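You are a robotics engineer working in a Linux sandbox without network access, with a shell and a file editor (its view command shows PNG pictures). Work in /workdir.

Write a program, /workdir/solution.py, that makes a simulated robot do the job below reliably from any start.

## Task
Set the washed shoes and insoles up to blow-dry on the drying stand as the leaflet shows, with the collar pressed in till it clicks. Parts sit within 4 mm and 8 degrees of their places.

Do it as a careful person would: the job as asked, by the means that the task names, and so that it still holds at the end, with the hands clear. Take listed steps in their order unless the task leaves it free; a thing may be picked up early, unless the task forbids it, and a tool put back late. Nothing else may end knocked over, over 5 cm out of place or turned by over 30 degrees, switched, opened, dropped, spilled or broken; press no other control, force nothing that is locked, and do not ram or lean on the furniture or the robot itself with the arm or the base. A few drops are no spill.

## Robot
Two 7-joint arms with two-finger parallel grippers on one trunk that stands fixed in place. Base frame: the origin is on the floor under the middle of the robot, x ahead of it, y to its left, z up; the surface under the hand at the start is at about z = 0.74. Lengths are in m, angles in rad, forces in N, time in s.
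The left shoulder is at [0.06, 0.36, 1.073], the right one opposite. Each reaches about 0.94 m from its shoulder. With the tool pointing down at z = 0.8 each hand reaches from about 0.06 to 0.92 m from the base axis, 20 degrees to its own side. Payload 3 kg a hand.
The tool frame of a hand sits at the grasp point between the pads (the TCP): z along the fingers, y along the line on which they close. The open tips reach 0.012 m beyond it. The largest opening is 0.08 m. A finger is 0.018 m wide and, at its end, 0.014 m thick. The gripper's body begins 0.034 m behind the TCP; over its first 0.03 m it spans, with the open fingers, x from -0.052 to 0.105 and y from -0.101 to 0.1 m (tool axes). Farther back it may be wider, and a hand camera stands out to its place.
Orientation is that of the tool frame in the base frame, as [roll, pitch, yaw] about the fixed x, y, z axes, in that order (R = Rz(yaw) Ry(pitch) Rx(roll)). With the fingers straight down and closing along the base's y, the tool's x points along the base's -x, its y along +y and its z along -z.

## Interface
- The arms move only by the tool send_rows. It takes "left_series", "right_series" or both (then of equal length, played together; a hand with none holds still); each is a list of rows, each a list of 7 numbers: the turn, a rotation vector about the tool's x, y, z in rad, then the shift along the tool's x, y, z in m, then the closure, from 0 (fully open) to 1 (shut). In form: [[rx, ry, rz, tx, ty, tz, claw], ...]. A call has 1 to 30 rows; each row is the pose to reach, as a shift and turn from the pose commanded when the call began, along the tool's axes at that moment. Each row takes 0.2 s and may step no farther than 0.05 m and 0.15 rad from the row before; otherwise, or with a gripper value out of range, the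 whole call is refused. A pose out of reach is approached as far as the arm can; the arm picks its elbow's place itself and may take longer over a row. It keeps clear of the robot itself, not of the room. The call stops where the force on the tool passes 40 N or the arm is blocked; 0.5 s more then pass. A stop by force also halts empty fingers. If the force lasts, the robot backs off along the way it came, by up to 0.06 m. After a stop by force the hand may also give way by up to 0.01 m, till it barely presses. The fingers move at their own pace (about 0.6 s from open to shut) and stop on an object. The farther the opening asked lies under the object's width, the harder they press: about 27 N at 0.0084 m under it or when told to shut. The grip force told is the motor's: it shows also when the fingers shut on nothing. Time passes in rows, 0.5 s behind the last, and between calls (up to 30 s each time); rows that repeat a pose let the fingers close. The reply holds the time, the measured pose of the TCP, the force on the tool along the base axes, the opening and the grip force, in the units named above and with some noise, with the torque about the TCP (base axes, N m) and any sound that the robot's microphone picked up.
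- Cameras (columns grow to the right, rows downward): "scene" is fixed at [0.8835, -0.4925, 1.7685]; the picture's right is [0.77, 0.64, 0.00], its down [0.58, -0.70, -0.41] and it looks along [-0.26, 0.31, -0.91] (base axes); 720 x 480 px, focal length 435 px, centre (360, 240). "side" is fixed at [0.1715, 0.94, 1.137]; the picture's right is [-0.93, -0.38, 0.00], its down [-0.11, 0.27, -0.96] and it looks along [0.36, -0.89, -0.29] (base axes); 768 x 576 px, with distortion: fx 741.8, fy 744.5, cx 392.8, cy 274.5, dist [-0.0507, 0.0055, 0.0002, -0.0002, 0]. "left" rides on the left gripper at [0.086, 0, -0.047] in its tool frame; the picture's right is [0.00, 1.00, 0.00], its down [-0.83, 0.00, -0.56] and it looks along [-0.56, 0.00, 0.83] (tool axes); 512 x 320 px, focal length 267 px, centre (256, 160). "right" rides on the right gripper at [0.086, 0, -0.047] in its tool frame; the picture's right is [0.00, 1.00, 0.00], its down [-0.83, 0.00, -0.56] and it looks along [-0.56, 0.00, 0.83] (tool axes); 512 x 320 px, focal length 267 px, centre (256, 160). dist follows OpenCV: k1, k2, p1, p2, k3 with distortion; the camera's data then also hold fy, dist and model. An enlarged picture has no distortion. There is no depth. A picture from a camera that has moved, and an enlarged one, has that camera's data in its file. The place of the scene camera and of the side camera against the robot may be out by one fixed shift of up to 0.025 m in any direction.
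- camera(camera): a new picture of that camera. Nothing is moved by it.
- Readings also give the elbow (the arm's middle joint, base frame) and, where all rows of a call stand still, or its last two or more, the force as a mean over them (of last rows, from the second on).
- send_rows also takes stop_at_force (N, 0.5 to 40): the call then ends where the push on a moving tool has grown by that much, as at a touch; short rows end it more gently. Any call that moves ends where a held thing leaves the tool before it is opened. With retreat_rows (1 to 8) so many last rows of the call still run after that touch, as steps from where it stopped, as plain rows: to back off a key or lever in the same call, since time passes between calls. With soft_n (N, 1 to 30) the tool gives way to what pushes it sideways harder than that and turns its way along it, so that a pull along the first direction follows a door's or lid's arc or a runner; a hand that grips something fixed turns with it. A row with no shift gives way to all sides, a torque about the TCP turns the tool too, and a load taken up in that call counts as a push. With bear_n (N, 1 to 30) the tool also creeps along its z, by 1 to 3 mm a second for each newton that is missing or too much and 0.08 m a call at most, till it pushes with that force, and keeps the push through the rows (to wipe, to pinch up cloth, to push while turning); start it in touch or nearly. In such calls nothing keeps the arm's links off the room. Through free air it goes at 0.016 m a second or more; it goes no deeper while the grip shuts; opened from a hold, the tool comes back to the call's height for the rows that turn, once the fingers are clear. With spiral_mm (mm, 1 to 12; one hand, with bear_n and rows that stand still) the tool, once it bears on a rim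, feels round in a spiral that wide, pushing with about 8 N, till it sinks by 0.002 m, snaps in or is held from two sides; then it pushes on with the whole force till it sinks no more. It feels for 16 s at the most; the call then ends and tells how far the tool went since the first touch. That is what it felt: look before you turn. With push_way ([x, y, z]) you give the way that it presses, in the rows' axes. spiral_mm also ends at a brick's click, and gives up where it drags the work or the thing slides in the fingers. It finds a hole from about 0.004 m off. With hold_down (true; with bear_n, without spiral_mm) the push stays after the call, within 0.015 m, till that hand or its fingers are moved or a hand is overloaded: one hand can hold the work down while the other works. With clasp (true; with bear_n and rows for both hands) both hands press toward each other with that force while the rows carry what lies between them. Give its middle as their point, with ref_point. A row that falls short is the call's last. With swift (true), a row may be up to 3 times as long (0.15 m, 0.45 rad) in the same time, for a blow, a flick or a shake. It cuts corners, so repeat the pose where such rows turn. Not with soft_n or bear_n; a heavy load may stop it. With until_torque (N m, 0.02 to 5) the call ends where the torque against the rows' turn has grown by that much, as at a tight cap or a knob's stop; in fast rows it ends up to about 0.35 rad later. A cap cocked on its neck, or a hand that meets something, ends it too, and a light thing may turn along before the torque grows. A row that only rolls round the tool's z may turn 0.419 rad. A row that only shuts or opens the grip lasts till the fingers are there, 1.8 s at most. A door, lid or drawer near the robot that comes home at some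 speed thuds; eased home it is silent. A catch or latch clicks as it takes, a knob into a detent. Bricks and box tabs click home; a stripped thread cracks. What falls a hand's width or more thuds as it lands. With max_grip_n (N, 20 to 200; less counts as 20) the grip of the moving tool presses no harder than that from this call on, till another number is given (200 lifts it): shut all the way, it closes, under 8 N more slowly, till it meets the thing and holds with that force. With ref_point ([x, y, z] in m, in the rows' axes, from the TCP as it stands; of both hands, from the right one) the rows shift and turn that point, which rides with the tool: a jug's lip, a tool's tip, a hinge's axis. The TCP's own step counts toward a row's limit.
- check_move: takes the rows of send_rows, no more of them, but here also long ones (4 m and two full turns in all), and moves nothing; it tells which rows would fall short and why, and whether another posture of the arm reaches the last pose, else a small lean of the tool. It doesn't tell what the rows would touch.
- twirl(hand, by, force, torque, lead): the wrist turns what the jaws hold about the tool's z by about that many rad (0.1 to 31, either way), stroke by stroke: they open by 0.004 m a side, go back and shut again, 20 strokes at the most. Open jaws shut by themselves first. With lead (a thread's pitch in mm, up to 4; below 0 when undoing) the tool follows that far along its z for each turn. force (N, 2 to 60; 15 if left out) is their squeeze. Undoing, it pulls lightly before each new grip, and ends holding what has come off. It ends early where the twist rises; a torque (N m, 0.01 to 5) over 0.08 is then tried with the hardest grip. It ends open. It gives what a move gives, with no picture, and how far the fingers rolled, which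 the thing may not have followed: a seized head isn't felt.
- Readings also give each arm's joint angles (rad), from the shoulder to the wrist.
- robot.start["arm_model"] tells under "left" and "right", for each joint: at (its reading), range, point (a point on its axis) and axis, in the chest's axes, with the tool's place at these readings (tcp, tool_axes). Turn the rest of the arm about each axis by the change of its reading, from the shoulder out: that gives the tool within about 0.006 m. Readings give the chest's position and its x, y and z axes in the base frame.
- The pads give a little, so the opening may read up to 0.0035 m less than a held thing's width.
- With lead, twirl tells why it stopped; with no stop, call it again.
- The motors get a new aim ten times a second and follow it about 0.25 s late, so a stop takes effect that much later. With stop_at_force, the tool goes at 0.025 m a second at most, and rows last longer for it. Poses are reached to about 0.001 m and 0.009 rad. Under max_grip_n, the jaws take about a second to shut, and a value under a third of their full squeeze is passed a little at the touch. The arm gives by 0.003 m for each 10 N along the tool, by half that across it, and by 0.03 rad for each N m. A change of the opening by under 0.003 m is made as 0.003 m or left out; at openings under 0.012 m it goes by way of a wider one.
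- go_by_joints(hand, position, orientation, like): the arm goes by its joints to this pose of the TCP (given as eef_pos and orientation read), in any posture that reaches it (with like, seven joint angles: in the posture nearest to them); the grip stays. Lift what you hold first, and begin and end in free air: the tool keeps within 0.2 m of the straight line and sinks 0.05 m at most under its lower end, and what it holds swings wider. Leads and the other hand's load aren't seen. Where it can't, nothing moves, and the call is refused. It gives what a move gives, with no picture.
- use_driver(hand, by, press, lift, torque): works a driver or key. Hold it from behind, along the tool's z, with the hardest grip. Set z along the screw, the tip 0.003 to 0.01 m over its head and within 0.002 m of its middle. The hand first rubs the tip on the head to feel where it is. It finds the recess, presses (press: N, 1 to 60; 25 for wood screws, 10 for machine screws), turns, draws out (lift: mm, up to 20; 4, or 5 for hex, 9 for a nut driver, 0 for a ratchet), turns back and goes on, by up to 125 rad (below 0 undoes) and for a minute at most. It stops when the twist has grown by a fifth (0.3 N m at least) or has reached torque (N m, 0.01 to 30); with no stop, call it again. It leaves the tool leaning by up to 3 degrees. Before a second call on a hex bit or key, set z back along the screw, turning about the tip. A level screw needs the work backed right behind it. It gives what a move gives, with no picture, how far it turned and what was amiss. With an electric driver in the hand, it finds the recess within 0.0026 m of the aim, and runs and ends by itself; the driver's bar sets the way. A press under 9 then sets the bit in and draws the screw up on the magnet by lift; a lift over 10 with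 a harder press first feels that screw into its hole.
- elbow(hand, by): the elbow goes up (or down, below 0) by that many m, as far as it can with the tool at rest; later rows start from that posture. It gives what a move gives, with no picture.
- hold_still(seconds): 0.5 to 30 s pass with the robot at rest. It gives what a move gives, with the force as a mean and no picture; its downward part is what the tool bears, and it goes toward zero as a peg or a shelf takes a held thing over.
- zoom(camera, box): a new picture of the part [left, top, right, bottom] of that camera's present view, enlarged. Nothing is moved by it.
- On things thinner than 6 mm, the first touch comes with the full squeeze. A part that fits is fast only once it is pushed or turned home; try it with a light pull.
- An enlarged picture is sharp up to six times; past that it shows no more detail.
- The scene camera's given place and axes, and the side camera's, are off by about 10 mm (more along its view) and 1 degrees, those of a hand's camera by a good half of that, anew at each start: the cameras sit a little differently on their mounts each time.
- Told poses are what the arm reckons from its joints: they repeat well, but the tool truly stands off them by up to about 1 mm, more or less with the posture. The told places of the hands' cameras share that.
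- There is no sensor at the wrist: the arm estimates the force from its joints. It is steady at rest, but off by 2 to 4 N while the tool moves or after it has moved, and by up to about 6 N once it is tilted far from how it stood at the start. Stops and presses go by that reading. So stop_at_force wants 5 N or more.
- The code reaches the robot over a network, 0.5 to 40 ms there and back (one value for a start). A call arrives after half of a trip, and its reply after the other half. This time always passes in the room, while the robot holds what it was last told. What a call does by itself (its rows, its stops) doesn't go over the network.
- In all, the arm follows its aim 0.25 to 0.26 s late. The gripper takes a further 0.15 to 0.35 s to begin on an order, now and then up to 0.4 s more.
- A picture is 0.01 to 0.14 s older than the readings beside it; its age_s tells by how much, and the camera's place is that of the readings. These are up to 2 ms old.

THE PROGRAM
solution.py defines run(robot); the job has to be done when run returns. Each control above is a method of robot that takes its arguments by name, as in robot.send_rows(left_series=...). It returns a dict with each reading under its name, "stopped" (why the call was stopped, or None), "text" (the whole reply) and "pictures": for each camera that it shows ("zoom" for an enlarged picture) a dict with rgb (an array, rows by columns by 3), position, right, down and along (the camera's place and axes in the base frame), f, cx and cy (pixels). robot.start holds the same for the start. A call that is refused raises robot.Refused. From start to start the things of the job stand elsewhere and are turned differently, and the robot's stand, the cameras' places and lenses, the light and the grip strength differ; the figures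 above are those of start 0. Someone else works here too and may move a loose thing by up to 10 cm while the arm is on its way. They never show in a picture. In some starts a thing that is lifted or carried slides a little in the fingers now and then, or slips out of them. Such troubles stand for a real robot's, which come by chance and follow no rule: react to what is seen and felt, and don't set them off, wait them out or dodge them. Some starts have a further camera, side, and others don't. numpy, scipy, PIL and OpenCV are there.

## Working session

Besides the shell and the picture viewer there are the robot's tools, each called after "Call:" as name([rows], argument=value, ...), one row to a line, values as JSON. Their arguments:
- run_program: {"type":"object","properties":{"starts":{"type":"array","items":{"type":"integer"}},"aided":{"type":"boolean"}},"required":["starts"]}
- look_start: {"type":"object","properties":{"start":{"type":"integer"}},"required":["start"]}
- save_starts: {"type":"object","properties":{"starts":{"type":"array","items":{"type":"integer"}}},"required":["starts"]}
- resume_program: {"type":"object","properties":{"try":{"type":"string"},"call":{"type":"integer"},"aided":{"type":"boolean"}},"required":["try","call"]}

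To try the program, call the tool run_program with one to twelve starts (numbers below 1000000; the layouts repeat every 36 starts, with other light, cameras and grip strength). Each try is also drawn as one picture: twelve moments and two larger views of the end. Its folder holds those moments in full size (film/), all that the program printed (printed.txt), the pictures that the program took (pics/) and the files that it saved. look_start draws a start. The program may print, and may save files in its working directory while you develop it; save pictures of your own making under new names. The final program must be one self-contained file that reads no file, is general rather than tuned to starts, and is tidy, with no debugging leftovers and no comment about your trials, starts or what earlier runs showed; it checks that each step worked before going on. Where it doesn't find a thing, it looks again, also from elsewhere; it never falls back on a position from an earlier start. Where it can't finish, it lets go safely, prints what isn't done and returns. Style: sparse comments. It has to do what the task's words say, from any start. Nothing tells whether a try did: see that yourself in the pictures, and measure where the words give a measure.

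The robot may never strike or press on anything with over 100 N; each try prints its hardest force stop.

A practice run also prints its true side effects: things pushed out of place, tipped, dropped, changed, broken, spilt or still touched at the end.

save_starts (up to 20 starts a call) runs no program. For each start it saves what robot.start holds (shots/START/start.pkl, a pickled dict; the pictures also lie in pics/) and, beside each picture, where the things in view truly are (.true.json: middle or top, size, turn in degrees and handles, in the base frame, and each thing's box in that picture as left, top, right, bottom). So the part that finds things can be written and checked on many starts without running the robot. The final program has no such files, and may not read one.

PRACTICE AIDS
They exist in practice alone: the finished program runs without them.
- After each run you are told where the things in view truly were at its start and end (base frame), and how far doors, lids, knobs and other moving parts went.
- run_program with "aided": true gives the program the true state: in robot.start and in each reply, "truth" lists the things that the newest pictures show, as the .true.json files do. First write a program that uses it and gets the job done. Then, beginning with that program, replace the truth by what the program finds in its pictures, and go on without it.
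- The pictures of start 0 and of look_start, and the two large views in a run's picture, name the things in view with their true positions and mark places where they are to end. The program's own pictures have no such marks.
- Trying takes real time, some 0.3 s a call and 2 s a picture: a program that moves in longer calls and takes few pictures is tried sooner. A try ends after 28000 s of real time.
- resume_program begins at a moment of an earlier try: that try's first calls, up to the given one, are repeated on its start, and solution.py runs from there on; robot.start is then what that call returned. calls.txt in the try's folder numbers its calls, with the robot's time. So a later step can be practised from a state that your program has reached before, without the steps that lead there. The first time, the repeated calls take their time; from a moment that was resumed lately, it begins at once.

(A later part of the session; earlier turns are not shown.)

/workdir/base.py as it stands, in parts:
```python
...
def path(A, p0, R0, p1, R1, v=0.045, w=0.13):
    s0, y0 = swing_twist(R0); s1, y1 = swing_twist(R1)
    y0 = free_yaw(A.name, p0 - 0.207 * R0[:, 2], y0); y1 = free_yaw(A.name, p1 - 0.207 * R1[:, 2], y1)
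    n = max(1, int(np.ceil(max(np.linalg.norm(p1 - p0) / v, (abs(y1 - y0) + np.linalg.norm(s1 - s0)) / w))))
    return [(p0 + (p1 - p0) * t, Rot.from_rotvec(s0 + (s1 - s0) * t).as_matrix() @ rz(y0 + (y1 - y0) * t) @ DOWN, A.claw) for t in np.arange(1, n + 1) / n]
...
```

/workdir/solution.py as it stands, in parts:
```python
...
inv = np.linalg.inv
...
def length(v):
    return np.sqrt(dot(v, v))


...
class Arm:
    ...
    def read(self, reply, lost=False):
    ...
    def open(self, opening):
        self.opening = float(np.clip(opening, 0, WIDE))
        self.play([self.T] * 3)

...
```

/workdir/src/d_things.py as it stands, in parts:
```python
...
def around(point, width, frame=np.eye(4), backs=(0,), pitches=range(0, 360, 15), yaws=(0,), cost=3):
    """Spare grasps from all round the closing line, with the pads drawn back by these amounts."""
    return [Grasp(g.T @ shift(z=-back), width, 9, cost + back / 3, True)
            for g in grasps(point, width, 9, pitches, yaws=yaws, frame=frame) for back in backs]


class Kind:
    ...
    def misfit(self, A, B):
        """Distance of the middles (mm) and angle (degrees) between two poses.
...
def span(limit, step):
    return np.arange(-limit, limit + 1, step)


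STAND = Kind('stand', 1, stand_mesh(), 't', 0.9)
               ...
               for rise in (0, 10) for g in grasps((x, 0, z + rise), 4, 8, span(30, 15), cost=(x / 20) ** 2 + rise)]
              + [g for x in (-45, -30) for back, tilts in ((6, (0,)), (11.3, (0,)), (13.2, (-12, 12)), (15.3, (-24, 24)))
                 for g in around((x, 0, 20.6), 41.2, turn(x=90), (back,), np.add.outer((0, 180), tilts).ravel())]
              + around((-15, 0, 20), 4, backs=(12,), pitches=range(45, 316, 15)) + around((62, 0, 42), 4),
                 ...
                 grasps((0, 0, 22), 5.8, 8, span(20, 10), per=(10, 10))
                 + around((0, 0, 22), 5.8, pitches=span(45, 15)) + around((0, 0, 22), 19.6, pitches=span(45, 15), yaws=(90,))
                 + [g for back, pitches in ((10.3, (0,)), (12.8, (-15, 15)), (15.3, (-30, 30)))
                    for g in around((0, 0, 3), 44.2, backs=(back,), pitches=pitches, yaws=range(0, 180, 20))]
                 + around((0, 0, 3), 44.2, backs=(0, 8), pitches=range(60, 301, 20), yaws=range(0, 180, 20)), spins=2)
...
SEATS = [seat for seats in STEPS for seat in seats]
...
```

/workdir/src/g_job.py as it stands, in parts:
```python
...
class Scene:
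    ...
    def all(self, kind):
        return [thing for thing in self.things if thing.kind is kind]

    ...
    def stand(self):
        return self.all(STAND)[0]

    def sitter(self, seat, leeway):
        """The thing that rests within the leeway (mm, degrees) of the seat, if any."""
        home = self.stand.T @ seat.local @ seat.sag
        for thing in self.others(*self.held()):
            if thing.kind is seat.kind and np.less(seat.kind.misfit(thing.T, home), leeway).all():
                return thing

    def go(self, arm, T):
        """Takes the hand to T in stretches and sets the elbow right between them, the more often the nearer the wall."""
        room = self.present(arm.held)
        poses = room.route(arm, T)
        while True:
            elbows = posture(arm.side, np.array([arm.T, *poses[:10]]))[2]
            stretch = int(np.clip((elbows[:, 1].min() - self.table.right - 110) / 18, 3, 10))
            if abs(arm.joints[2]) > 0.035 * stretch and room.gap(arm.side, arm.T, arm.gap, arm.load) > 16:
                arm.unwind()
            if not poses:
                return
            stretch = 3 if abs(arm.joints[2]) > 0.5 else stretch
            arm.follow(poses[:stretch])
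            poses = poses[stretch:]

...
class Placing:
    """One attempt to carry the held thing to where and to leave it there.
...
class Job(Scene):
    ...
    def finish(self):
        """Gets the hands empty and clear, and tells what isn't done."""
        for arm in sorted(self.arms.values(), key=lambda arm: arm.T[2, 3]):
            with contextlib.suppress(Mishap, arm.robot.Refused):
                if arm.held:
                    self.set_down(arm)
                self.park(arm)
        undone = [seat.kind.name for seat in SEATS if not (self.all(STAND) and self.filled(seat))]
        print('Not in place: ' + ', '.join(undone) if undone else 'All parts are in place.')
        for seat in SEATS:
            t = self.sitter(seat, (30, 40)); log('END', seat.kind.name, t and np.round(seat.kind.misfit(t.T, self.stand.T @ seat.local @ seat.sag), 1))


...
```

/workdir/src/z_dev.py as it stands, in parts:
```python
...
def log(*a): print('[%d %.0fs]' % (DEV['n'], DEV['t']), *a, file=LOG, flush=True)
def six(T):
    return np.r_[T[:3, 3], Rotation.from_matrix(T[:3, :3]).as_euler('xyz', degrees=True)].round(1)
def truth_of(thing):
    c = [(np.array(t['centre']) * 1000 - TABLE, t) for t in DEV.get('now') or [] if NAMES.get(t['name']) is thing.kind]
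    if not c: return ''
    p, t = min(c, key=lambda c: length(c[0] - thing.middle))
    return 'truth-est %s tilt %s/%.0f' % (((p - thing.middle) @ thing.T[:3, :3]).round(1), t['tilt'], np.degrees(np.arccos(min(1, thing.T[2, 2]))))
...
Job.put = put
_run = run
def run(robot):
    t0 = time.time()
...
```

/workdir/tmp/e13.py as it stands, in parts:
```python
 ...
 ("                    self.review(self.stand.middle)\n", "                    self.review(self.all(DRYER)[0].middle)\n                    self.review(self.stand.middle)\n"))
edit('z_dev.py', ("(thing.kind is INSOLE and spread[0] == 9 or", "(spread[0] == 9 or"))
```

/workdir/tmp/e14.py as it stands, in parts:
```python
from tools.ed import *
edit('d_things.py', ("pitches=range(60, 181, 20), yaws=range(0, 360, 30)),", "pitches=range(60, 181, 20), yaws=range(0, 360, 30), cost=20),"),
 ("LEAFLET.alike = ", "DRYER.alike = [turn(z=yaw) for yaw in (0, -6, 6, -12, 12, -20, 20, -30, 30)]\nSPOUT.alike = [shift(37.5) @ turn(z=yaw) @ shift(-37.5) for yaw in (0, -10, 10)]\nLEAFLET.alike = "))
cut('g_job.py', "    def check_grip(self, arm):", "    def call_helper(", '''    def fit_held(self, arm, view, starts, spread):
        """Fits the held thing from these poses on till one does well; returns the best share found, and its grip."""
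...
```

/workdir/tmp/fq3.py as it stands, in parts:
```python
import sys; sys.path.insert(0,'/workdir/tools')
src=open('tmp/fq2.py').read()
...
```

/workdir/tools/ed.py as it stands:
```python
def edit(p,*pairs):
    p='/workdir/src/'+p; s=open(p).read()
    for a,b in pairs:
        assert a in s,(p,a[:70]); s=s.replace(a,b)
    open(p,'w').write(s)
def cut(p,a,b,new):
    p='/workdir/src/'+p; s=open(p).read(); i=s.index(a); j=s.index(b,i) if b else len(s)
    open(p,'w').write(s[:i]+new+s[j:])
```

```bash
cd /workdir; cat src/f_plan.py
```

```text
# ---------------------------------------------------------------- planning

SIDES = ('left', 'right')
STANDOFF = 85
PARK = {'left': shift(420, 500, 380) @ turn(z=-90) @ DOWN, 'right': shift(480, -400, 380) @ turn(z=-90) @ DOWN}


def other_side(side):
    return SIDES[side == 'left']


def bulk(side, T):
    """Middles of balls of 62 mm radius that fill the arm from the hand to the elbow."""
    _, wrist, elbow, _ = posture(side, T)
    return np.vstack([apply(T, [(0, 0, -155), (0, 0, -207)]), np.linspace(wrist, elbow, 6)])


class Table:
    """The table fills a corner of the room: walls stand at its back and on its right.

    Until its edges are measured the walls count as near.
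    """
    DEPTH, WIDTH = 830, 1280

    def __init__(self):
        self.front, self.back, self.right, self.left = 200, 1000, -510, 780

    def measure(self, views):
        front, left = table_edges(views)
        if front is not None:
            self.front, self.back = front, front + self.DEPTH
        if left is not None:
            self.right, self.left = left - self.WIDTH, left

    def holds(self, points, margin=25):
        x, y = points[..., 0], points[..., 1]
        return (abs(2 * x - self.front - self.back) < self.back - self.front - 2 * margin) & (
            abs(2 * y - self.right - self.left) < self.left - self.right - 2 * margin)


class Room:
    """What the hand, the wrist and a carried thing have to keep clear of."""

    def __init__(self, things, table, floor, setbacks, hands=None):
        """All below the height floor counts as taken.

        setbacks lists the tool poses that have led to trouble, each with its hand.
        hands gives the pose and opening of each hand as an obstacle to the other; by default they are parked.
        """
        self.table, self.floor, self.setbacks = table, floor, setbacks
        self.parts = [(t.middle, t.mesh.radius, apply(t.T, t.mesh.cloud)) for t in things]
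        self.tree = cKDTree(np.vstack([[(0, 0, -1e3)], *[part[2] for part in self.parts]]), balanced_tree=False)
        self.hands = hands or {side: (PARK[side], WIDE) for side in SIDES}
        self.balls = {side: bulk(side, T) for side, (T, _) in self.hands.items()}

    def to_other_arm(self, side, T, opening, balls):
        others, (there, width) = self.balls[other_side(side)], self.hands[other_side(side)]
        gap = min(cdist(balls, others).min() - 160, cdist(apply(T, hand_corners(opening)), others).min() - 62,
                  cdist(apply(there, hand_corners(width)), balls).min() - 62)
        if length(T[:3, 3] - there[:3, 3]) < 330:
            gap = min(gap, hand_gap(apply(inv(T) @ there, hand_mesh(round(width)).cloud[::3]), opening))
        return gap

    def to_walls(self, points):
        table = self.table
        return min(table.back - points[:, 0].max(), points[:, 1].min() - table.right, points[:, 2].min() - self.floor)

    def distances(self, points, limit):
        return np.minimum(self.tree.query(points, distance_upper_bound=limit)[0], limit)

    def to_things(self, points, limit=30):
        return self.distances(points, limit).min()

    def gap(self, side, T, opening, load=None):
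        """The least clearance, up to 30 mm, with the tool at T; load holds points in the tool frame."""
        balls = bulk(side, T)
        gap = min(self.to_walls(apply(T, hand_corners(opening))), self.to_walls(balls[2:]) - 62,
                  self.to_things(balls[2:], 92) - 62, balls[-1, 1] - self.table.right - 125,
                  self.to_other_arm(side, T, opening, balls))
        back, middle = inv(T), apply(T, (0, 0, -130))
        for centre, radius, points in self.parts:
            if gap > -5 and length(centre - middle) < radius + 215:
                gap = min(gap, hand_gap(apply(back, points), opening))
        if load is not None:
            points = apply(T, load)
            gap = min(gap, self.to_walls(points), self.to_things(points))
        return gap

    def route(self, arm, goal):
        """The lowest clear way of the hand to the goal."""
        side, start, opening, load = arm.side, arm.T, max(arm.opening, arm.gap), arm.load
        leave, arrive = (min(15, self.gap(side, T, opening, load)) - 2 for T in (start, goal))

        def raised(T, height, inward):
            back = unit((SHOULDER[side] - T[:3, 3]) * (1, 1, 0))
            return shift(*(inward * back + max(height - T[2, 3], 0) * UP)) @ T

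        def shortfall(legs, bound):
            worst = 0
            for poses, need in legs:
                if not np.isfinite(strain(side, np.array(poses))).all():
                    worst = max(worst, 3)
                if (posture(side, np.array(poses))[3] > 718).any():
                    worst = max(worst, 12)
                for T in poses:
                    if worst >= bound:
                        return worst
                    worst = max(worst, need - self.gap(side, T, opening, load))
            return worst

        def by(out, a, b):
            return [(between(start, out, 15, 6) + between(out, a, 22, 6), leave), (sweep(side, a, b), 22),
                    (between(b, goal, 22, 6), arrive)]

        def ways():
            if max(np.divide(apart(start, goal), (60, 20))) < 1:
                yield [(between(start, goal, 15, 6), min(leave, arrive))]
            exits = [start] if arm.held or leave > 12 else [start @ shift(z=-60), start]
            low = min(start[2, 3], goal[2, 3])
            for rise, inward in sorted(itertools.product((0, 25, 50, 80, 120, 170, 240), (0, 50, 120, -70)),
                                       key=lambda pair: np.abs(pair).sum()):
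                for out in exits:
                    yield by(out, raised(out, low + rise, inward), raised(goal, low + rise, inward))
            for _ in range(80):
                if least > 8:
                    height = RANDOM.uniform(low, 460)
                    a, b = (shift(*RANDOM.normal(size=2) * spread) @ raised(T, height, 0)
                            for T, spread in ((exits[0], 90), (goal, 40)))
                    yield by(exits[0], a, b)

        best, least = None, 18
        for legs in ways():
            missing = shortfall(legs, least)
            if missing < least:
                best, least = [T for poses, _ in legs for T in poses], missing
            if least <= 0:
                break
        if best is None:
            raise Mishap(f'no clear way for the {side} hand')
        return best

    def doubt(self, side, T):
        """The cost of the tool poses' likeness to those that have led to trouble."""
        return sum(7 * np.exp(-(length((T - bad)[..., :3, 3]) / 60) ** 2 - ((T - bad)[..., :3, :3] ** 2).sum((-2, -1)) / 0.3)
                   for hand, bad in self.setbacks if hand == side)

    def toll(self, side, T, opening, closed):
        """The cost of the tight spots when the hand comes to T along its fingers and lifts from there."""
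        ways = [(T @ shift(z=-back), opening) for back in (0, 20, 50, STANDOFF)]
        ways += [(shift(z=rise) @ T, closed) for rise in (25, 55)]
        strains, gap = strain(side, np.array([way[0] for way in ways])), 30
        for where, width in ways:
            gap = min(gap, self.gap(side, where, width))
            if gap < 0.6 or np.isinf(strains).any():
                return np.inf
        if gap < 12 and self.gap(side, T, closed) < 0.6:
            return np.inf
        return excess(11, gap, 3) + strains.max() - strains[0] + self.doubt(side, T)

    def viewpoint(self, side, target, distance, heading=None, slopes=(32, 44, 56), rate=None):
        """An easy and clear tool pose from which the hand's camera looks at the target, and its cost.

        rate, if given, tells what a tool pose adds to the cost.
        """
        tries = list(itertools.product(range(0, 360, 15), slopes, (1, 1.2, 1.5)))
        poses = np.array([turn(y=slope - 55.8, z=yaw) @ DOWN for yaw, slope, _ in tries])
        for T, (_, _, far) in zip(poses, tries):
            T[:3, 3] = target - apply(T @ CAMERA, (0, 0, far * distance))
        yaws, slopes, fars = np.transpose(tries)
        costs = strain(side, poses) + self.doubt(side, poses) + 8 * (fars - 1) + (slopes - slopes.min()) / 24
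        costs += excess(0.1, posture(side, poses)[0][:, 5], 0.2)
        if heading is not None:
            costs += (wrap(np.radians(yaws - heading)) / 0.3) ** 2
        for k in np.flatnonzero(np.isfinite(costs)) if rate else ():
            costs[k] += rate(poses[k])
        for k in np.argsort(costs):
            if np.isfinite(costs[k]) and self.gap(side, poses[k], WIDE) > 25:
                return costs[k], poses[k]
        return np.inf, None


class Stop:
    """A place where a thing can be taken up or put down, as the poses that it may have there and their costs.

    actual is the pose of a thing that stands there now, if the fingers may press it into one of the others.
    After rate, costs holds a lower bound for each pose, hand and grasp; check makes the best of them exact.
    """

    def __init__(self, kind, poses, costs=0, seat=None, base=None, actual=None):
        self.kind, self.seat, self.base, self.actual = kind, seat, base, actual
        self.poses = (np.array(poses)[:, None] @ kind.twins).reshape(-1, 4, 4)
        self.extra = np.repeat(np.zeros(len(poses)) + costs, len(kind.twins))

    def rate(self, holds):
        tools = self.poses[:, None] @ np.array([g.T for g in holds])
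        fine = (tools[..., 2, :3] @ hand_corners(60).T).min(-1) + tools[..., 2, 3] > 1
        fine &= [not (g.spare and self.seat) for g in holds]
        self.holds, self.checked = holds, {}
        self.costs = np.full((len(self.poses), 2, len(holds)), np.inf)
        for k, side in enumerate(SIDES):
            self.costs[:, k][fine] = strain(side, tools[fine])
        self.costs += self.extra[:, None, None]

    def check(self, room, side, g, taking):
        """Adds the clearance to the cost of the best pose for this hand and grasp; False if that was done before."""
        k = self.costs[:, side, g].argmin()
        if (k, side, g) in self.checked:
            return False
        grasp = self.holds[g]
        T, best = self.poses[k] @ grasp.T, (np.inf, None)
        openings = [(grasp.opening, 0), (grasp.width + 7, 1 + taking)]
        if self.actual is not None:
            openings += [(grasp.width + 11, 1), (grasp.width + 28, 1)]
        for opening, price in openings:
            if price < best[0] and (self.kind.admits(inv(self.actual) @ T, opening - 1.5) if self.actual is not None
                                    else not price or self.kind.admits(grasp.T, opening)):
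                best = min(best, (room.toll(SIDES[side], T, opening, grasp.width) + price, opening), key=first)
        self.costs[k, side, g] += best[0]
        self.checked[k, side, g] = best[1]
        return True

    def choice(self, side, g):
        """The thing's pose and the opening of the fingers."""
        k = self.costs[:, side, g].argmin()
        return self.poses[k], self.checked[k, side, g]


class InHand(Stop):
    """Where a chain begins if a hand has the thing already, in the last of the holds."""

    def __init__(self, arm):
        self.side = SIDES.index(arm.side)

    def rate(self, holds):
        self.costs = np.full((1, 2, len(holds)), np.inf)
        self.costs[0, self.side, -1] = 0

    def check(self, *_):
        return False


class Handover(Stop):
    """Where a chain begins if one hand takes the thing from the source and passes it to the other."""
    TURNS = np.array([turn(z=yaw) @ turn(y=tilt) @ turn(z=spin) @ DOWN for yaw in range(0, 360, 20)
                      for tilt in (20, 40, 60, 80, 95) for spin in range(0, 360, 30)])
    SPOTS = sorted(itertools.product((500,), (0, -120, 120), (200, 300)), key=lambda s: abs(s[1]) + 3 * s[2])

    def __init__(self, kind, source):
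        self.kind, self.source = kind, source

    def rate(self, holds):
        self.source.rate(holds)
        self.holds, self.checked = holds, {}
        tools = np.array([g.T for g in holds])
        self.takers = [k for k, g in enumerate(holds) if not g.spare]
        facing = np.einsum('gi,tli->gtl', tools[:, :3, 2], (self.kind.twins[:, None] @ tools[self.takers])[..., :3, 2])
        self.pairs = np.where(facing < 0.3, 22 + 3 * facing, np.inf) + np.array([g.cost for g in holds])[:, None, None]
        self.pairs = np.stack([self.pairs, self.pairs])
        self.costs = np.full((len(self.kind.twins), 2, len(holds)), np.inf)
        for side in (0, 1):
            self.costs[:, side, self.takers] = self.totals(side).min(0)

    def totals(self, side):
        """The costs by the giver's grasp, the twin and the taker's grasp."""
        return self.source.costs[:, 1 - side].min(0)[:, None, None] + self.pairs[side]

    def best(self, side, g):
        totals = self.totals(side)[..., self.takers.index(g)]
        return np.unravel_index(totals.argmin(), totals.shape)

    def check(self, room, side, g, _):
        pick, twin = self.best(side, g)
        if not self.source.check(room, 1 - side, pick, True):
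            if (side, pick, twin, g) in self.checked:
                return False
            cost, self.checked[side, pick, twin, g] = self.meeting(room, side, self.holds[pick], twin, self.holds[g])
            self.pairs[side, pick, twin, self.takers.index(g)] += cost
        self.costs[:, side, self.takers] = self.totals(side).min(0)
        return True

    def meeting(self, room, side, pick, twin, grasp):
        """The cost of passing the thing between these grasps, and the giver's pose for it."""
        giver, taker = SIDES[1 - side], SIDES[side]
        relative, gap = inv(pick.T) @ self.kind.twins[twin] @ grasp.T, 30
        for own, other in ((0, 0), (0, 25), (25, 0), (0, 55), (55, 0)):
            T = shift(z=other) @ inv(relative) @ shift(z=-own)
            gap = min(gap, hand_gap(apply(T, hand_mesh(round(pick.opening)).cloud[::3]), grasp.opening))
            if gap < 6:
                return np.inf, None
        for spot in self.SPOTS:
            poses = shift(*spot) @ self.TURNS
            ways = [(giver, poses), (giver, poses @ shift(z=-STANDOFF)),
                    (taker, poses @ relative), (taker, poses @ relative @ shift(z=-STANDOFF))]
            costs = sum(strain(arm, T) + excess(T[:, 2, 2], -0.5, 0.4) + room.doubt(arm, T) for arm, T in ways) / 2
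            for k in np.argsort(costs)[:25]:
                if np.isfinite(costs[k]) and all(room.gap(arm, T[k], WIDE) > 25 for arm, T in ways) and cdist(
                        bulk(giver, poses[k])[1:], bulk(taker, poses[k] @ relative)[1:]).min() > 230:
                    return costs[k] + excess(16, gap, 3), poses[k]
        return np.inf, None

    def choice(self, side, g):
        """The giver's grasp and pose, and the twin that the taker goes by."""
        pick, twin = self.best(side, g)
        return pick, self.checked[side, pick, twin, g], self.kind.twins[twin]


def cheapest(room, holds, stops, bound):
    """The best chain of up to three carries from the first stop to the second, as its cost and its carries.

    A carry is (from, to, side, grasp). Clearances are worked out only for chains that look best.
    """
    stops = [copy.copy(stop) for stop in stops]
    for stop in stops:
        stop.rate(holds)
    prices = np.tile([12 + g.cost for g in holds], 2)
    least = np.array([stop.costs.min(0).ravel() for stop in stops])
    legs = np.array([(least + row + prices).min(1) for row in least])
    np.fill_diagonal(legs, 0)
    while True:
        onward = legs.copy()
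        onward[1:, 0] = np.inf
        totals = onward[0][:, None] + onward + onward[:, 1]
        a, b = np.unravel_index(totals.argmin(), totals.shape)
        if not totals[a, b] < bound:
            return np.inf, []
        chain = list(dict.fromkeys([0, a, b, 1]))
        carries = [(m, n, *divmod((least[m] + least[n] + prices).argmin(), len(holds)))
                   for m, n in zip(chain, chain[1:])]
        for m, side, g in sorted((m, side, g) for *ends, side, g in carries for m in ends):
            if stops[m].check(room, side, g, m == 0):
                least[m] = stops[m].costs.min(0).ravel()
                legs[m] = legs[:, m] = (least + least[m] + prices).min(1)
                legs[m, m] = 0
                break
        else:
            return totals[a, b], [(stops[m], stops[n], side, g) for m, n, side, g in carries]
```

```bash
cd /workdir; cat > tmp/e1.py <<'EOF'
import sys,re; sys.path.insert(0,'/workdir/tools')
from ed import *
s=open('/workdir/src/g_job.py').read()
s=re.sub(r"        if seat: log\('placed'.*\n","",s)
s=re.sub(r"        for seat in SEATS:\n            t = self.sitter\(seat, \(30, 40\)\); log.*\n","",s)
open('/workdir/src/g_job.py','w').write(s)
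edit('g_job.py',('"""Takes the hand to T in stretches and sets the elbow right between them, the more often the nearer the wall."""','"""Takes the hand to T in stretches, shorter ones near the wall, and sets the elbow right between them."""'))
edit('f_plan.py',('''        return sum(7 * np.exp(-(length((T - bad)[..., :3, 3]) / 60) ** 2 - ((T - bad)[..., :3, :3] ** 2).sum((-2, -1)) / 0.3)
                   for hand, bad in self.setbacks if hand == side)''','''        squares = [(T - bad)[..., :3, :] ** 2 for hand, bad in self.setbacks if hand == side]
        return sum(7 * np.exp(-(square / (0.3, 0.3, 0.3, 3600)).sum((-2, -1))) for square in squares)'''))
edit('d_things.py',('''              + [g for x in (-45, -30) for back, tilts in ((6, (0,)), (11.3, (0,)), (13.2, (-12, 12)), (15.3, (-24, 24)))
                 for g in''','''              + [g for back, tilts in ((6, (0,)), (11.3, (0,)), (13.2, (-12, 12)), (15.3, (-24, 24)))
                 for x in (-45, -30)
                 for g in'''),
('''                 + around((0, 0, 22), 5.8, pitches=span(45, 15)) + around((0, 0, 22), 19.6, pitches=span(45, 15), yaws=(90,))
''','''                 + around((0, 0, 22), 5.8, pitches=span(45, 15))
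                 + around((0, 0, 22), 19.6, pitches=span(45, 15), yaws=(90,))
'''))
edit('z_dev.py',('_run = run\n','''_release = Placing.release
def release(s, opening):
    _release(s, opening)
    if s.seat:
        H = s.frame @ s.seat.local @ s.seat.sag
        log('placed', six(inv(H) @ s.thing.T), np.round(s.thing.kind.misfit(s.thing.T, H), 1), truth_of(s.thing))
Placing.release = release
_finish = Job.finish
def finish(s):
    _finish(s)
    for seat in SEATS if s.all(STAND) else ():
        t = s.sitter(seat, (30, 40)); log('END', seat.kind.name, t and np.round(seat.kind.misfit(t.T, s.stand.T @ seat.local @ seat.sag), 1))
Job.finish = finish
_run = run
'''))
EOF
python3 tmp/e1.py
cat > build.sh <<'EOF'
#!/bin/bash
cd /workdir
if [ "$1" = final ]; then cat src/[a-y]_*.py | grep -vE "^ +log\(" > solution.py; else cat src/[a-z]_*.py > solution.py; [ -n "$1" ] && echo "FUMBLE += '$1'.split(',')" >> solution.py; fi
python3 -c "import solution"
EOF
./build.sh final; awk 'length>120{print FNR": "length}' solution.py; python3 -m pyflakes solution.py 2>&1 | head; wc solution.py; cat src/e_find.py
```

```text
python3.13: No module named pyflakes
  2211  13528 109060 solution.py


# ---------------------------------------------------------------- finding things

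# Per colour letter: log red/green, log blue/green and log brightness against the grey table, then their spreads.
PALETTE = {'w': (0, 0, 0, 0.025, 0.025, 0.45), 'c': (0.045, -0.05, 0.2, 0.02, 0.025, 0.4),
           'k': (-0.02, 0.01, -1.1, 0.06, 0.05, 0.45), 'n': (-0.08, 0.1, -1, 0.04, 0.04, 0.4),
           'f': (-0.05, 0.07, -0.3, 0.025, 0.025, 0.3), 't': (-0.19, 0.04, -0.3, 0.05, 0.025, 0.5),
           'b': (-0.22, 0.2, -0.35, 0.05, 0.04, 0.5), 'g': (-0.42, -0.19, -0.7, 0.15, 0.06, 0.4),
           'l': (-0.31, -0.95, -0.45, 0.09, 0.35, 0.5), 'y': (0.28, -1.1, -0.5, 0.06, 0.3, 0.4),
           'o': (0.77, -0.75, -0.75, 0.22, 0.28, 0.6), 'd': (0.24, -0.33, -0.35, 0.05, 0.1, 0.5),
           'p': (0.19, 0.03, 0.15, 0.045, 0.04, 0.5)}
LETTERS = {letter: k for k, letter in enumerate(PALETTE)} | {'m': 0, 'h': 11}
RANDOM = np.random.default_rng(1)


def white_of(views):
    logs = np.log(np.vstack([view.rgb[::4, ::4].reshape(-1, 3) for view in views]) + 4.0)
    return np.median(logs - logs.mean(1, keepdims=True), 0) + np.median(logs)


def colours_of(view):
    """For each colour letter, how much each pixel belongs to it; grey counts for more where it shows edges."""
    if view.colours is None:
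        r, g, b = (np.log(cv2.GaussianBlur(view.rgb.astype(np.float32), (0, 0), 0.8) + 4)
                   - view.arm.white.astype(np.float32)).transpose(2, 0, 1)
        features = r - g, b - g, (r + g + b) / 3
        odds = np.array([(1 + sum(((f - m) / s) ** 2 for f, m, s in zip(features, row, row[3:])) / 12) ** -7.5
                         / np.prod(row[3:]) ** 0.5 for row in PALETTE.values()], np.float32)
        odds /= odds.sum(0) + 1e-3
        slope = np.hypot(*np.gradient(view.smooth.mean(2)))
        busy = np.clip(cv2.GaussianBlur(np.minimum(slope, 0.25), (0, 0), view.f / 120) * 10 - 0.55, 0, 1)
        odds[LETTERS['n']] += odds[2] * np.clip(-2 * features[2] - 2, 0, 0.9)
        grey, square = odds[:3].sum(0), np.ones((int(view.f / 14),) * 2)
        odds[:3] = ((grey - odds[2] * (1 - busy)) * (0.4 + 0.6 * busy),
                    cv2.morphologyEx(np.minimum(1.3 * odds[1] + 0.4 * odds[0], 1) * busy, cv2.MORPH_CLOSE, square),
                    np.maximum(odds[2], grey * np.clip(2 * cv2.morphologyEx(features[2], cv2.MORPH_BLACKHAT, square)
                                                       - 0.3, 0, 1)))
        view.colours = (odds * 255).astype(np.uint8)
    return view.colours


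def cover(view, mesh, T):
    """The pixels that the mesh covers, with a small margin."""
    mask = np.zeros(view.rgb.shape[:2], np.uint8)
    corners = apply(T, mesh.triangles)
    pixels = view.project(corners[(apply(inv(view.T), corners)[..., 2] > 10).all(1)])[0]
    for triangle in pixels[(pixels.max(1) > 0).all(1) & (pixels.min(1) < view.size).all(1)]:
        cv2.fillConvexPoly(mask, triangle.astype(np.int32), 1)
    return cv2.dilate(mask, np.ones((5, 5))) > 0


def table_edges(views):
    """Where the grey top ends at the front and on the left, or None where the views don't tell."""
    def edge(steps, points):
        grey, seen = 0, 0
        for view in views:
            pixels, inside = view.project(points)
            inside &= (pixels[..., 1] < 225) | (abs(pixels[..., 0] - view.centre[0]) < 60)
            grey += (inside * (sample(view.smooth, pixels)[..., 2] ** 2 > 0.5 * np.exp(view.arm.white[2]))
                     * (sample(colours_of(view)[0], pixels) > 70)).sum(1)
            seen += inside.sum(1)
        ends = np.flatnonzero((seen > 10) & (grey < 0.35 * seen))
        return steps[ends[0]] if len(ends) else None

    xs, ys = np.arange(400, 100, -5.0), np.arange(540, 850, 5.0)
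    return (edge(xs, np.array([[(x, y, 0) for y in range(100, 560, 8)] for x in xs])),
            edge(ys, np.array([[(x, y, 0) for x in range(400, 1000, 8)] for y in ys])))


def tell_ends(thing, views, others):
    """Turns a joiner's model end for end if the views show the dark disc at its other end."""
    def darkness(view, T):
        top = apply(T, (0, 0, 62.3))
        way = view.T[:3, 3] - top
        scale = view.f / length(way)
        rings = view.project(top)[0] + scale * np.multiply.outer((1.5, 9, 12, 18, 24), SPINS[:, :2, 0])
        light = 2 * np.log(sample(view.smooth, rings).mean(2))
        weight = max(dot(unit(way), T[:3, 2]) - 0.35, 0) * min(scale, 1) * view.sees(top[None], others)[0]
        return weight * (np.percentile(light[1:], 75) - np.median(light[0]) - 0.5)

    over = thing.T @ shift(z=62) @ turn(x=180)
    if thing.kind is JOINER and sum(darkness(view, over) - darkness(view, thing.T) for view in views) > 0.06:
        log('FLIP')
        thing.T = over


class Clues:
    """The colours in some views, as far as the things already known don't account for them."""

    def __init__(self, views, known, table):
        self.views, self.known, self.table = views, [], table
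        self.maps = [np.pad(colours_of(view) / np.float32(127.5) - 1, ((0, 0), (1, 1), (1, 1))) for view in views]
        for view, maps in zip(views, self.maps):
            maps[LETTERS['d'], maps[LETTERS['n']] > -0.3] = 0
            for mesh, T in view.hands:
                maps[:, 1:-1, 1:-1][:, cover(view, mesh, T)] = 0
        for thing in known:
            self.add(thing)

    def add(self, thing):
        self.known.append(thing)
        letters = PALETTE if thing.kind is LEAFLET else {'w', 'c', *thing.mesh.colours}
        own = [LETTERS[letter] for letter in letters]
        for view, maps in zip(self.views, self.maps):
            mask = cover(view, thing.mesh, thing.T)
            values = np.maximum(maps[:, rows + 1, columns + 1], 0)
            values[LETTERS['n']] *= 'k' not in letters or values[LETTERS['k']] == 0
            values[own] = 0
            maps[:, rows + 1, columns + 1] = values
            fringe = np.pad(cv2.dilate(mask.astype(np.uint8), np.ones((9, 9))), 1) > 0
            maps[0, fringe] = np.minimum(maps[0, fringe], 0)

    def agreement(self, kind, poses, unseen=0.15, count=None):
        """How well the colours agree with each pose, from -1 to 1; unseen is the weight of spots that don't show."""
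        spots, normals, letters = (part[:count] for part in kind.marks)
        total, weight = 0, 0.1 * len(spots)
        for view, maps in zip(self.views, self.maps):
            local = (inv(view.T) @ poses).astype(np.float32)
            points = local[:, :3, :3] @ spots.T + local[:, :3, 3:]
            depth = np.maximum(points[:, 2], 40)
            facing = np.maximum(-np.einsum('nik,nik->nk', local[:, :3, :3] @ normals.T, points), 0) * 350 / depth ** 2
            u, v = (np.clip(points[:, k] * view.f / depth + view.centre[k] + 1, 0, view.size[k] + 1).astype(int)
                    for k in (0, 1))
            values = maps[[LETTERS[letter] for letter in letters], v, u] * (points[:, 2] > 40)
            total += (values * np.minimum(facing, 2)).sum(1)
            weight += (np.where(values == 0, unseen, 1) * np.minimum(facing, 2)).sum(1)
        return total / weight

    def guesses(self, kind, cue, turns):
        """Poses on the table that each put a spot of the cue colour on a pixel of that colour."""
        rays = []
        for view, maps in zip(self.views, self.maps):
            pixels = np.argwhere(maps[LETTERS[cue]] > 0.4)[:, ::-1] - 0.5
            ways = np.c_[(pixels - view.centre) / view.f, np.ones(len(pixels))] @ view.T[:3, :3].T
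            ways = -ways[ways[:, 2] < -0.3] / ways[ways[:, 2] < -0.3, 2:]
            rays.append(np.c_[view.T[:3, 3] + ways * view.T[2, 3], -ways])
        rays = np.vstack(rays)
        rays = rays[self.table.holds(rays[:, :3] + 25 * rays[:, 3:]) & (rays[:, 0] > self.table.front + 10)]
        if not len(rays):
            return turns[:0]
        rays = RANDOM.choice(rays, len(turns))
        spots, _, letters = kind.marks
        spots, share = spots[letters == cue], RANDOM.random((len(turns), 1))
        spots = share * RANDOM.choice(spots, len(turns)) + (1 - share) * spots.mean(0)
        spots = np.einsum('nij,nj->ni', turns[:, :3, :3], spots)
        poses = turns.copy()
        poses[:, :3, 3] = rays[:, :3] + rays[:, 3:] * (spots[:, 2:] + turns[:, 2:3, 3]) - spots
        return poses

    def climb(self, kind, poses, free):
        """Improves the most promising poses at random; returns the best ones with their agreement."""
        scores = np.concatenate([self.agreement(kind, poses[k:k + 1000], 0.6, 150) for k in range(0, len(poses), 1000)])
        centre = shift(*kind.mesh.centre)
        freedom = np.array([1, 1, 0.6 * free, free, free, float(kind is not LEAFLET)])
        freedom *= np.repeat([kind.mesh.radius, 1.3], 3)
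        for keep, size in ((70, 0.2), (50, 0.15), (40, 0.1), (30, 0.07), (20, 0.05), (14, 0.03),
                           (14, 0.02)):
            for _ in range(1 + 2 * free):
                best = np.argsort(-scores)
                cells = np.c_[poses[best, :2, 3] / 2 / size / freedom[0], poses[best, :3, 2] / 0.5,
                              poses[best, :3, 0] / 0.5 * (not kind.round)].round()
                best = best[np.sort(np.unique(cells, axis=0, return_index=True)[1])[:keep]]
                steps = RANDOM.normal(size=(len(best), 12, 6)) * size * freedom
                steps[:, 0] = 0
                trials = np.repeat(poses[best, None] @ centre, 12, 1).reshape(-1, 4, 4)
                trials[:, :3, :3] = Rotation.from_rotvec(steps.reshape(-1, 6)[:, 3:]).as_matrix() @ trials[:, :3, :3]
                trials[:, :3, 3] += steps.reshape(-1, 6)[:, :3]
                trials = trials @ inv(centre)
                trials[:, 2, 3] += free * np.maximum(-kind.mesh.lowest(trials), 0)
                results = self.agreement(kind, trials, 0.6, 6000 // keep + 80).reshape(-1, 12)
                poses, scores = trials[results.argmax(1) + 12 * np.arange(len(best))], results.max(1)
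        return poses[np.argsort(-scores)], -np.sort(-scores)

    def best_views(self, thing):
        def worth(view):
            return view.project(apply(thing.T, thing.kind.marks[0]))[1].mean() / length(view.T[:3, 3] - thing.middle)
        return sorted(self.views, key=worth)[-4:]

    def choose(self, kind, poses, free=False):
        """The thing, at one of the poses or near it, that fits best by colour and edges, and how well it does."""
        choice, tried = (-1, None), []
        if len(poses):
            poses, scores = self.climb(kind, poses, free)
            for T in poses[scores > 0.4 * scores[0]]:
                if len(tried) < 6 and all(kind.differ(T, other) for other in tried):
                    tried.append(T)
                    choice = max(choice, self.refine(Thing(kind, T), free), key=first)
        for changes in (kind.reversals, kind.alike) if choice[1] else ():
            choice = max([choice, *(self.refine(Thing(kind, choice[1].T @ T), free) for T in changes)], key=first)
        return choice

    def refine(self, thing, free=False):
        views = self.best_views(thing)
        for reaches in ((9, 6, 4, 3), (4, 2.5, 2, 1.5)):
            found = fit(thing, views, self.known, reaches, LOOSE if free else thing.spread)
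        tell_ends(thing, views, self.known)
        if any(other.kind is thing.kind and length(other.middle - thing.middle) < 20 for other in self.known):
            return -1, thing
        if not self.table.holds(thing.middle, 10):
            return -1, thing
        return found + self.agreement(thing.kind, thing.T[None])[0], thing

    def search(self, kind, fallen=False):
        """Looks for a thing that rests as it usually does or, if fallen, in any way at all."""
        if fallen:
            turns = np.tile(np.eye(4), (12000, 1, 1))
            downs = RANDOM.choice(kind.mesh.sides, len(turns), p=kind.mesh.side_shares)
            downs = unit(downs + RANDOM.choice([0, 0.1, 0.6], (len(turns), 1)) * RANDOM.normal(size=downs.shape))
            across = unit(np.cross(downs, RANDOM.normal(size=downs.shape)))
            turns[:, :3, :3] = np.stack([across, np.cross(across, downs), -downs], 1)
            turns[:, 2, 3] = RANDOM.choice([0, 0, 0, 12, 42], len(turns)) - kind.mesh.lowest(turns)
        else:
            yaws = [-90] if kind is LEAFLET else range(0, 360, 5)
            turns = RANDOM.choice([turn(z=yaw) @ rest for yaw in yaws for rest in kind.rests], 2500)
        cue = 'w' if fallen and kind is JOINER else kind.cue
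        return self.choose(kind, self.guesses(kind, cue, turns), fallen)

    def racked(self, rack, slots):
        """The insoles that stand in these slots of the rack, each with how well it fits."""
        def attempt(ends):
            pair = [Thing(INSOLE, rack.T @ shift(0, y, 10) @ turn(z=end)) for y, end in zip(slots, ends)]
            for reaches in ((6, 4, 3), (3, 2, 1.5)):
                found = [fit(thing, self.best_views(thing), self.known + [t for t in pair if t is not thing], reaches,
                             (4, 0.5, 0, 0.1, 0, 0.02)) for thing in pair]
            return [(share + self.agreement(INSOLE, thing.T[None])[0], thing) for share, thing in zip(found, pair)]

        return max(map(attempt, itertools.product((0, 180), repeat=len(slots))), key=lambda a: sum(c[0] for c in a))
```

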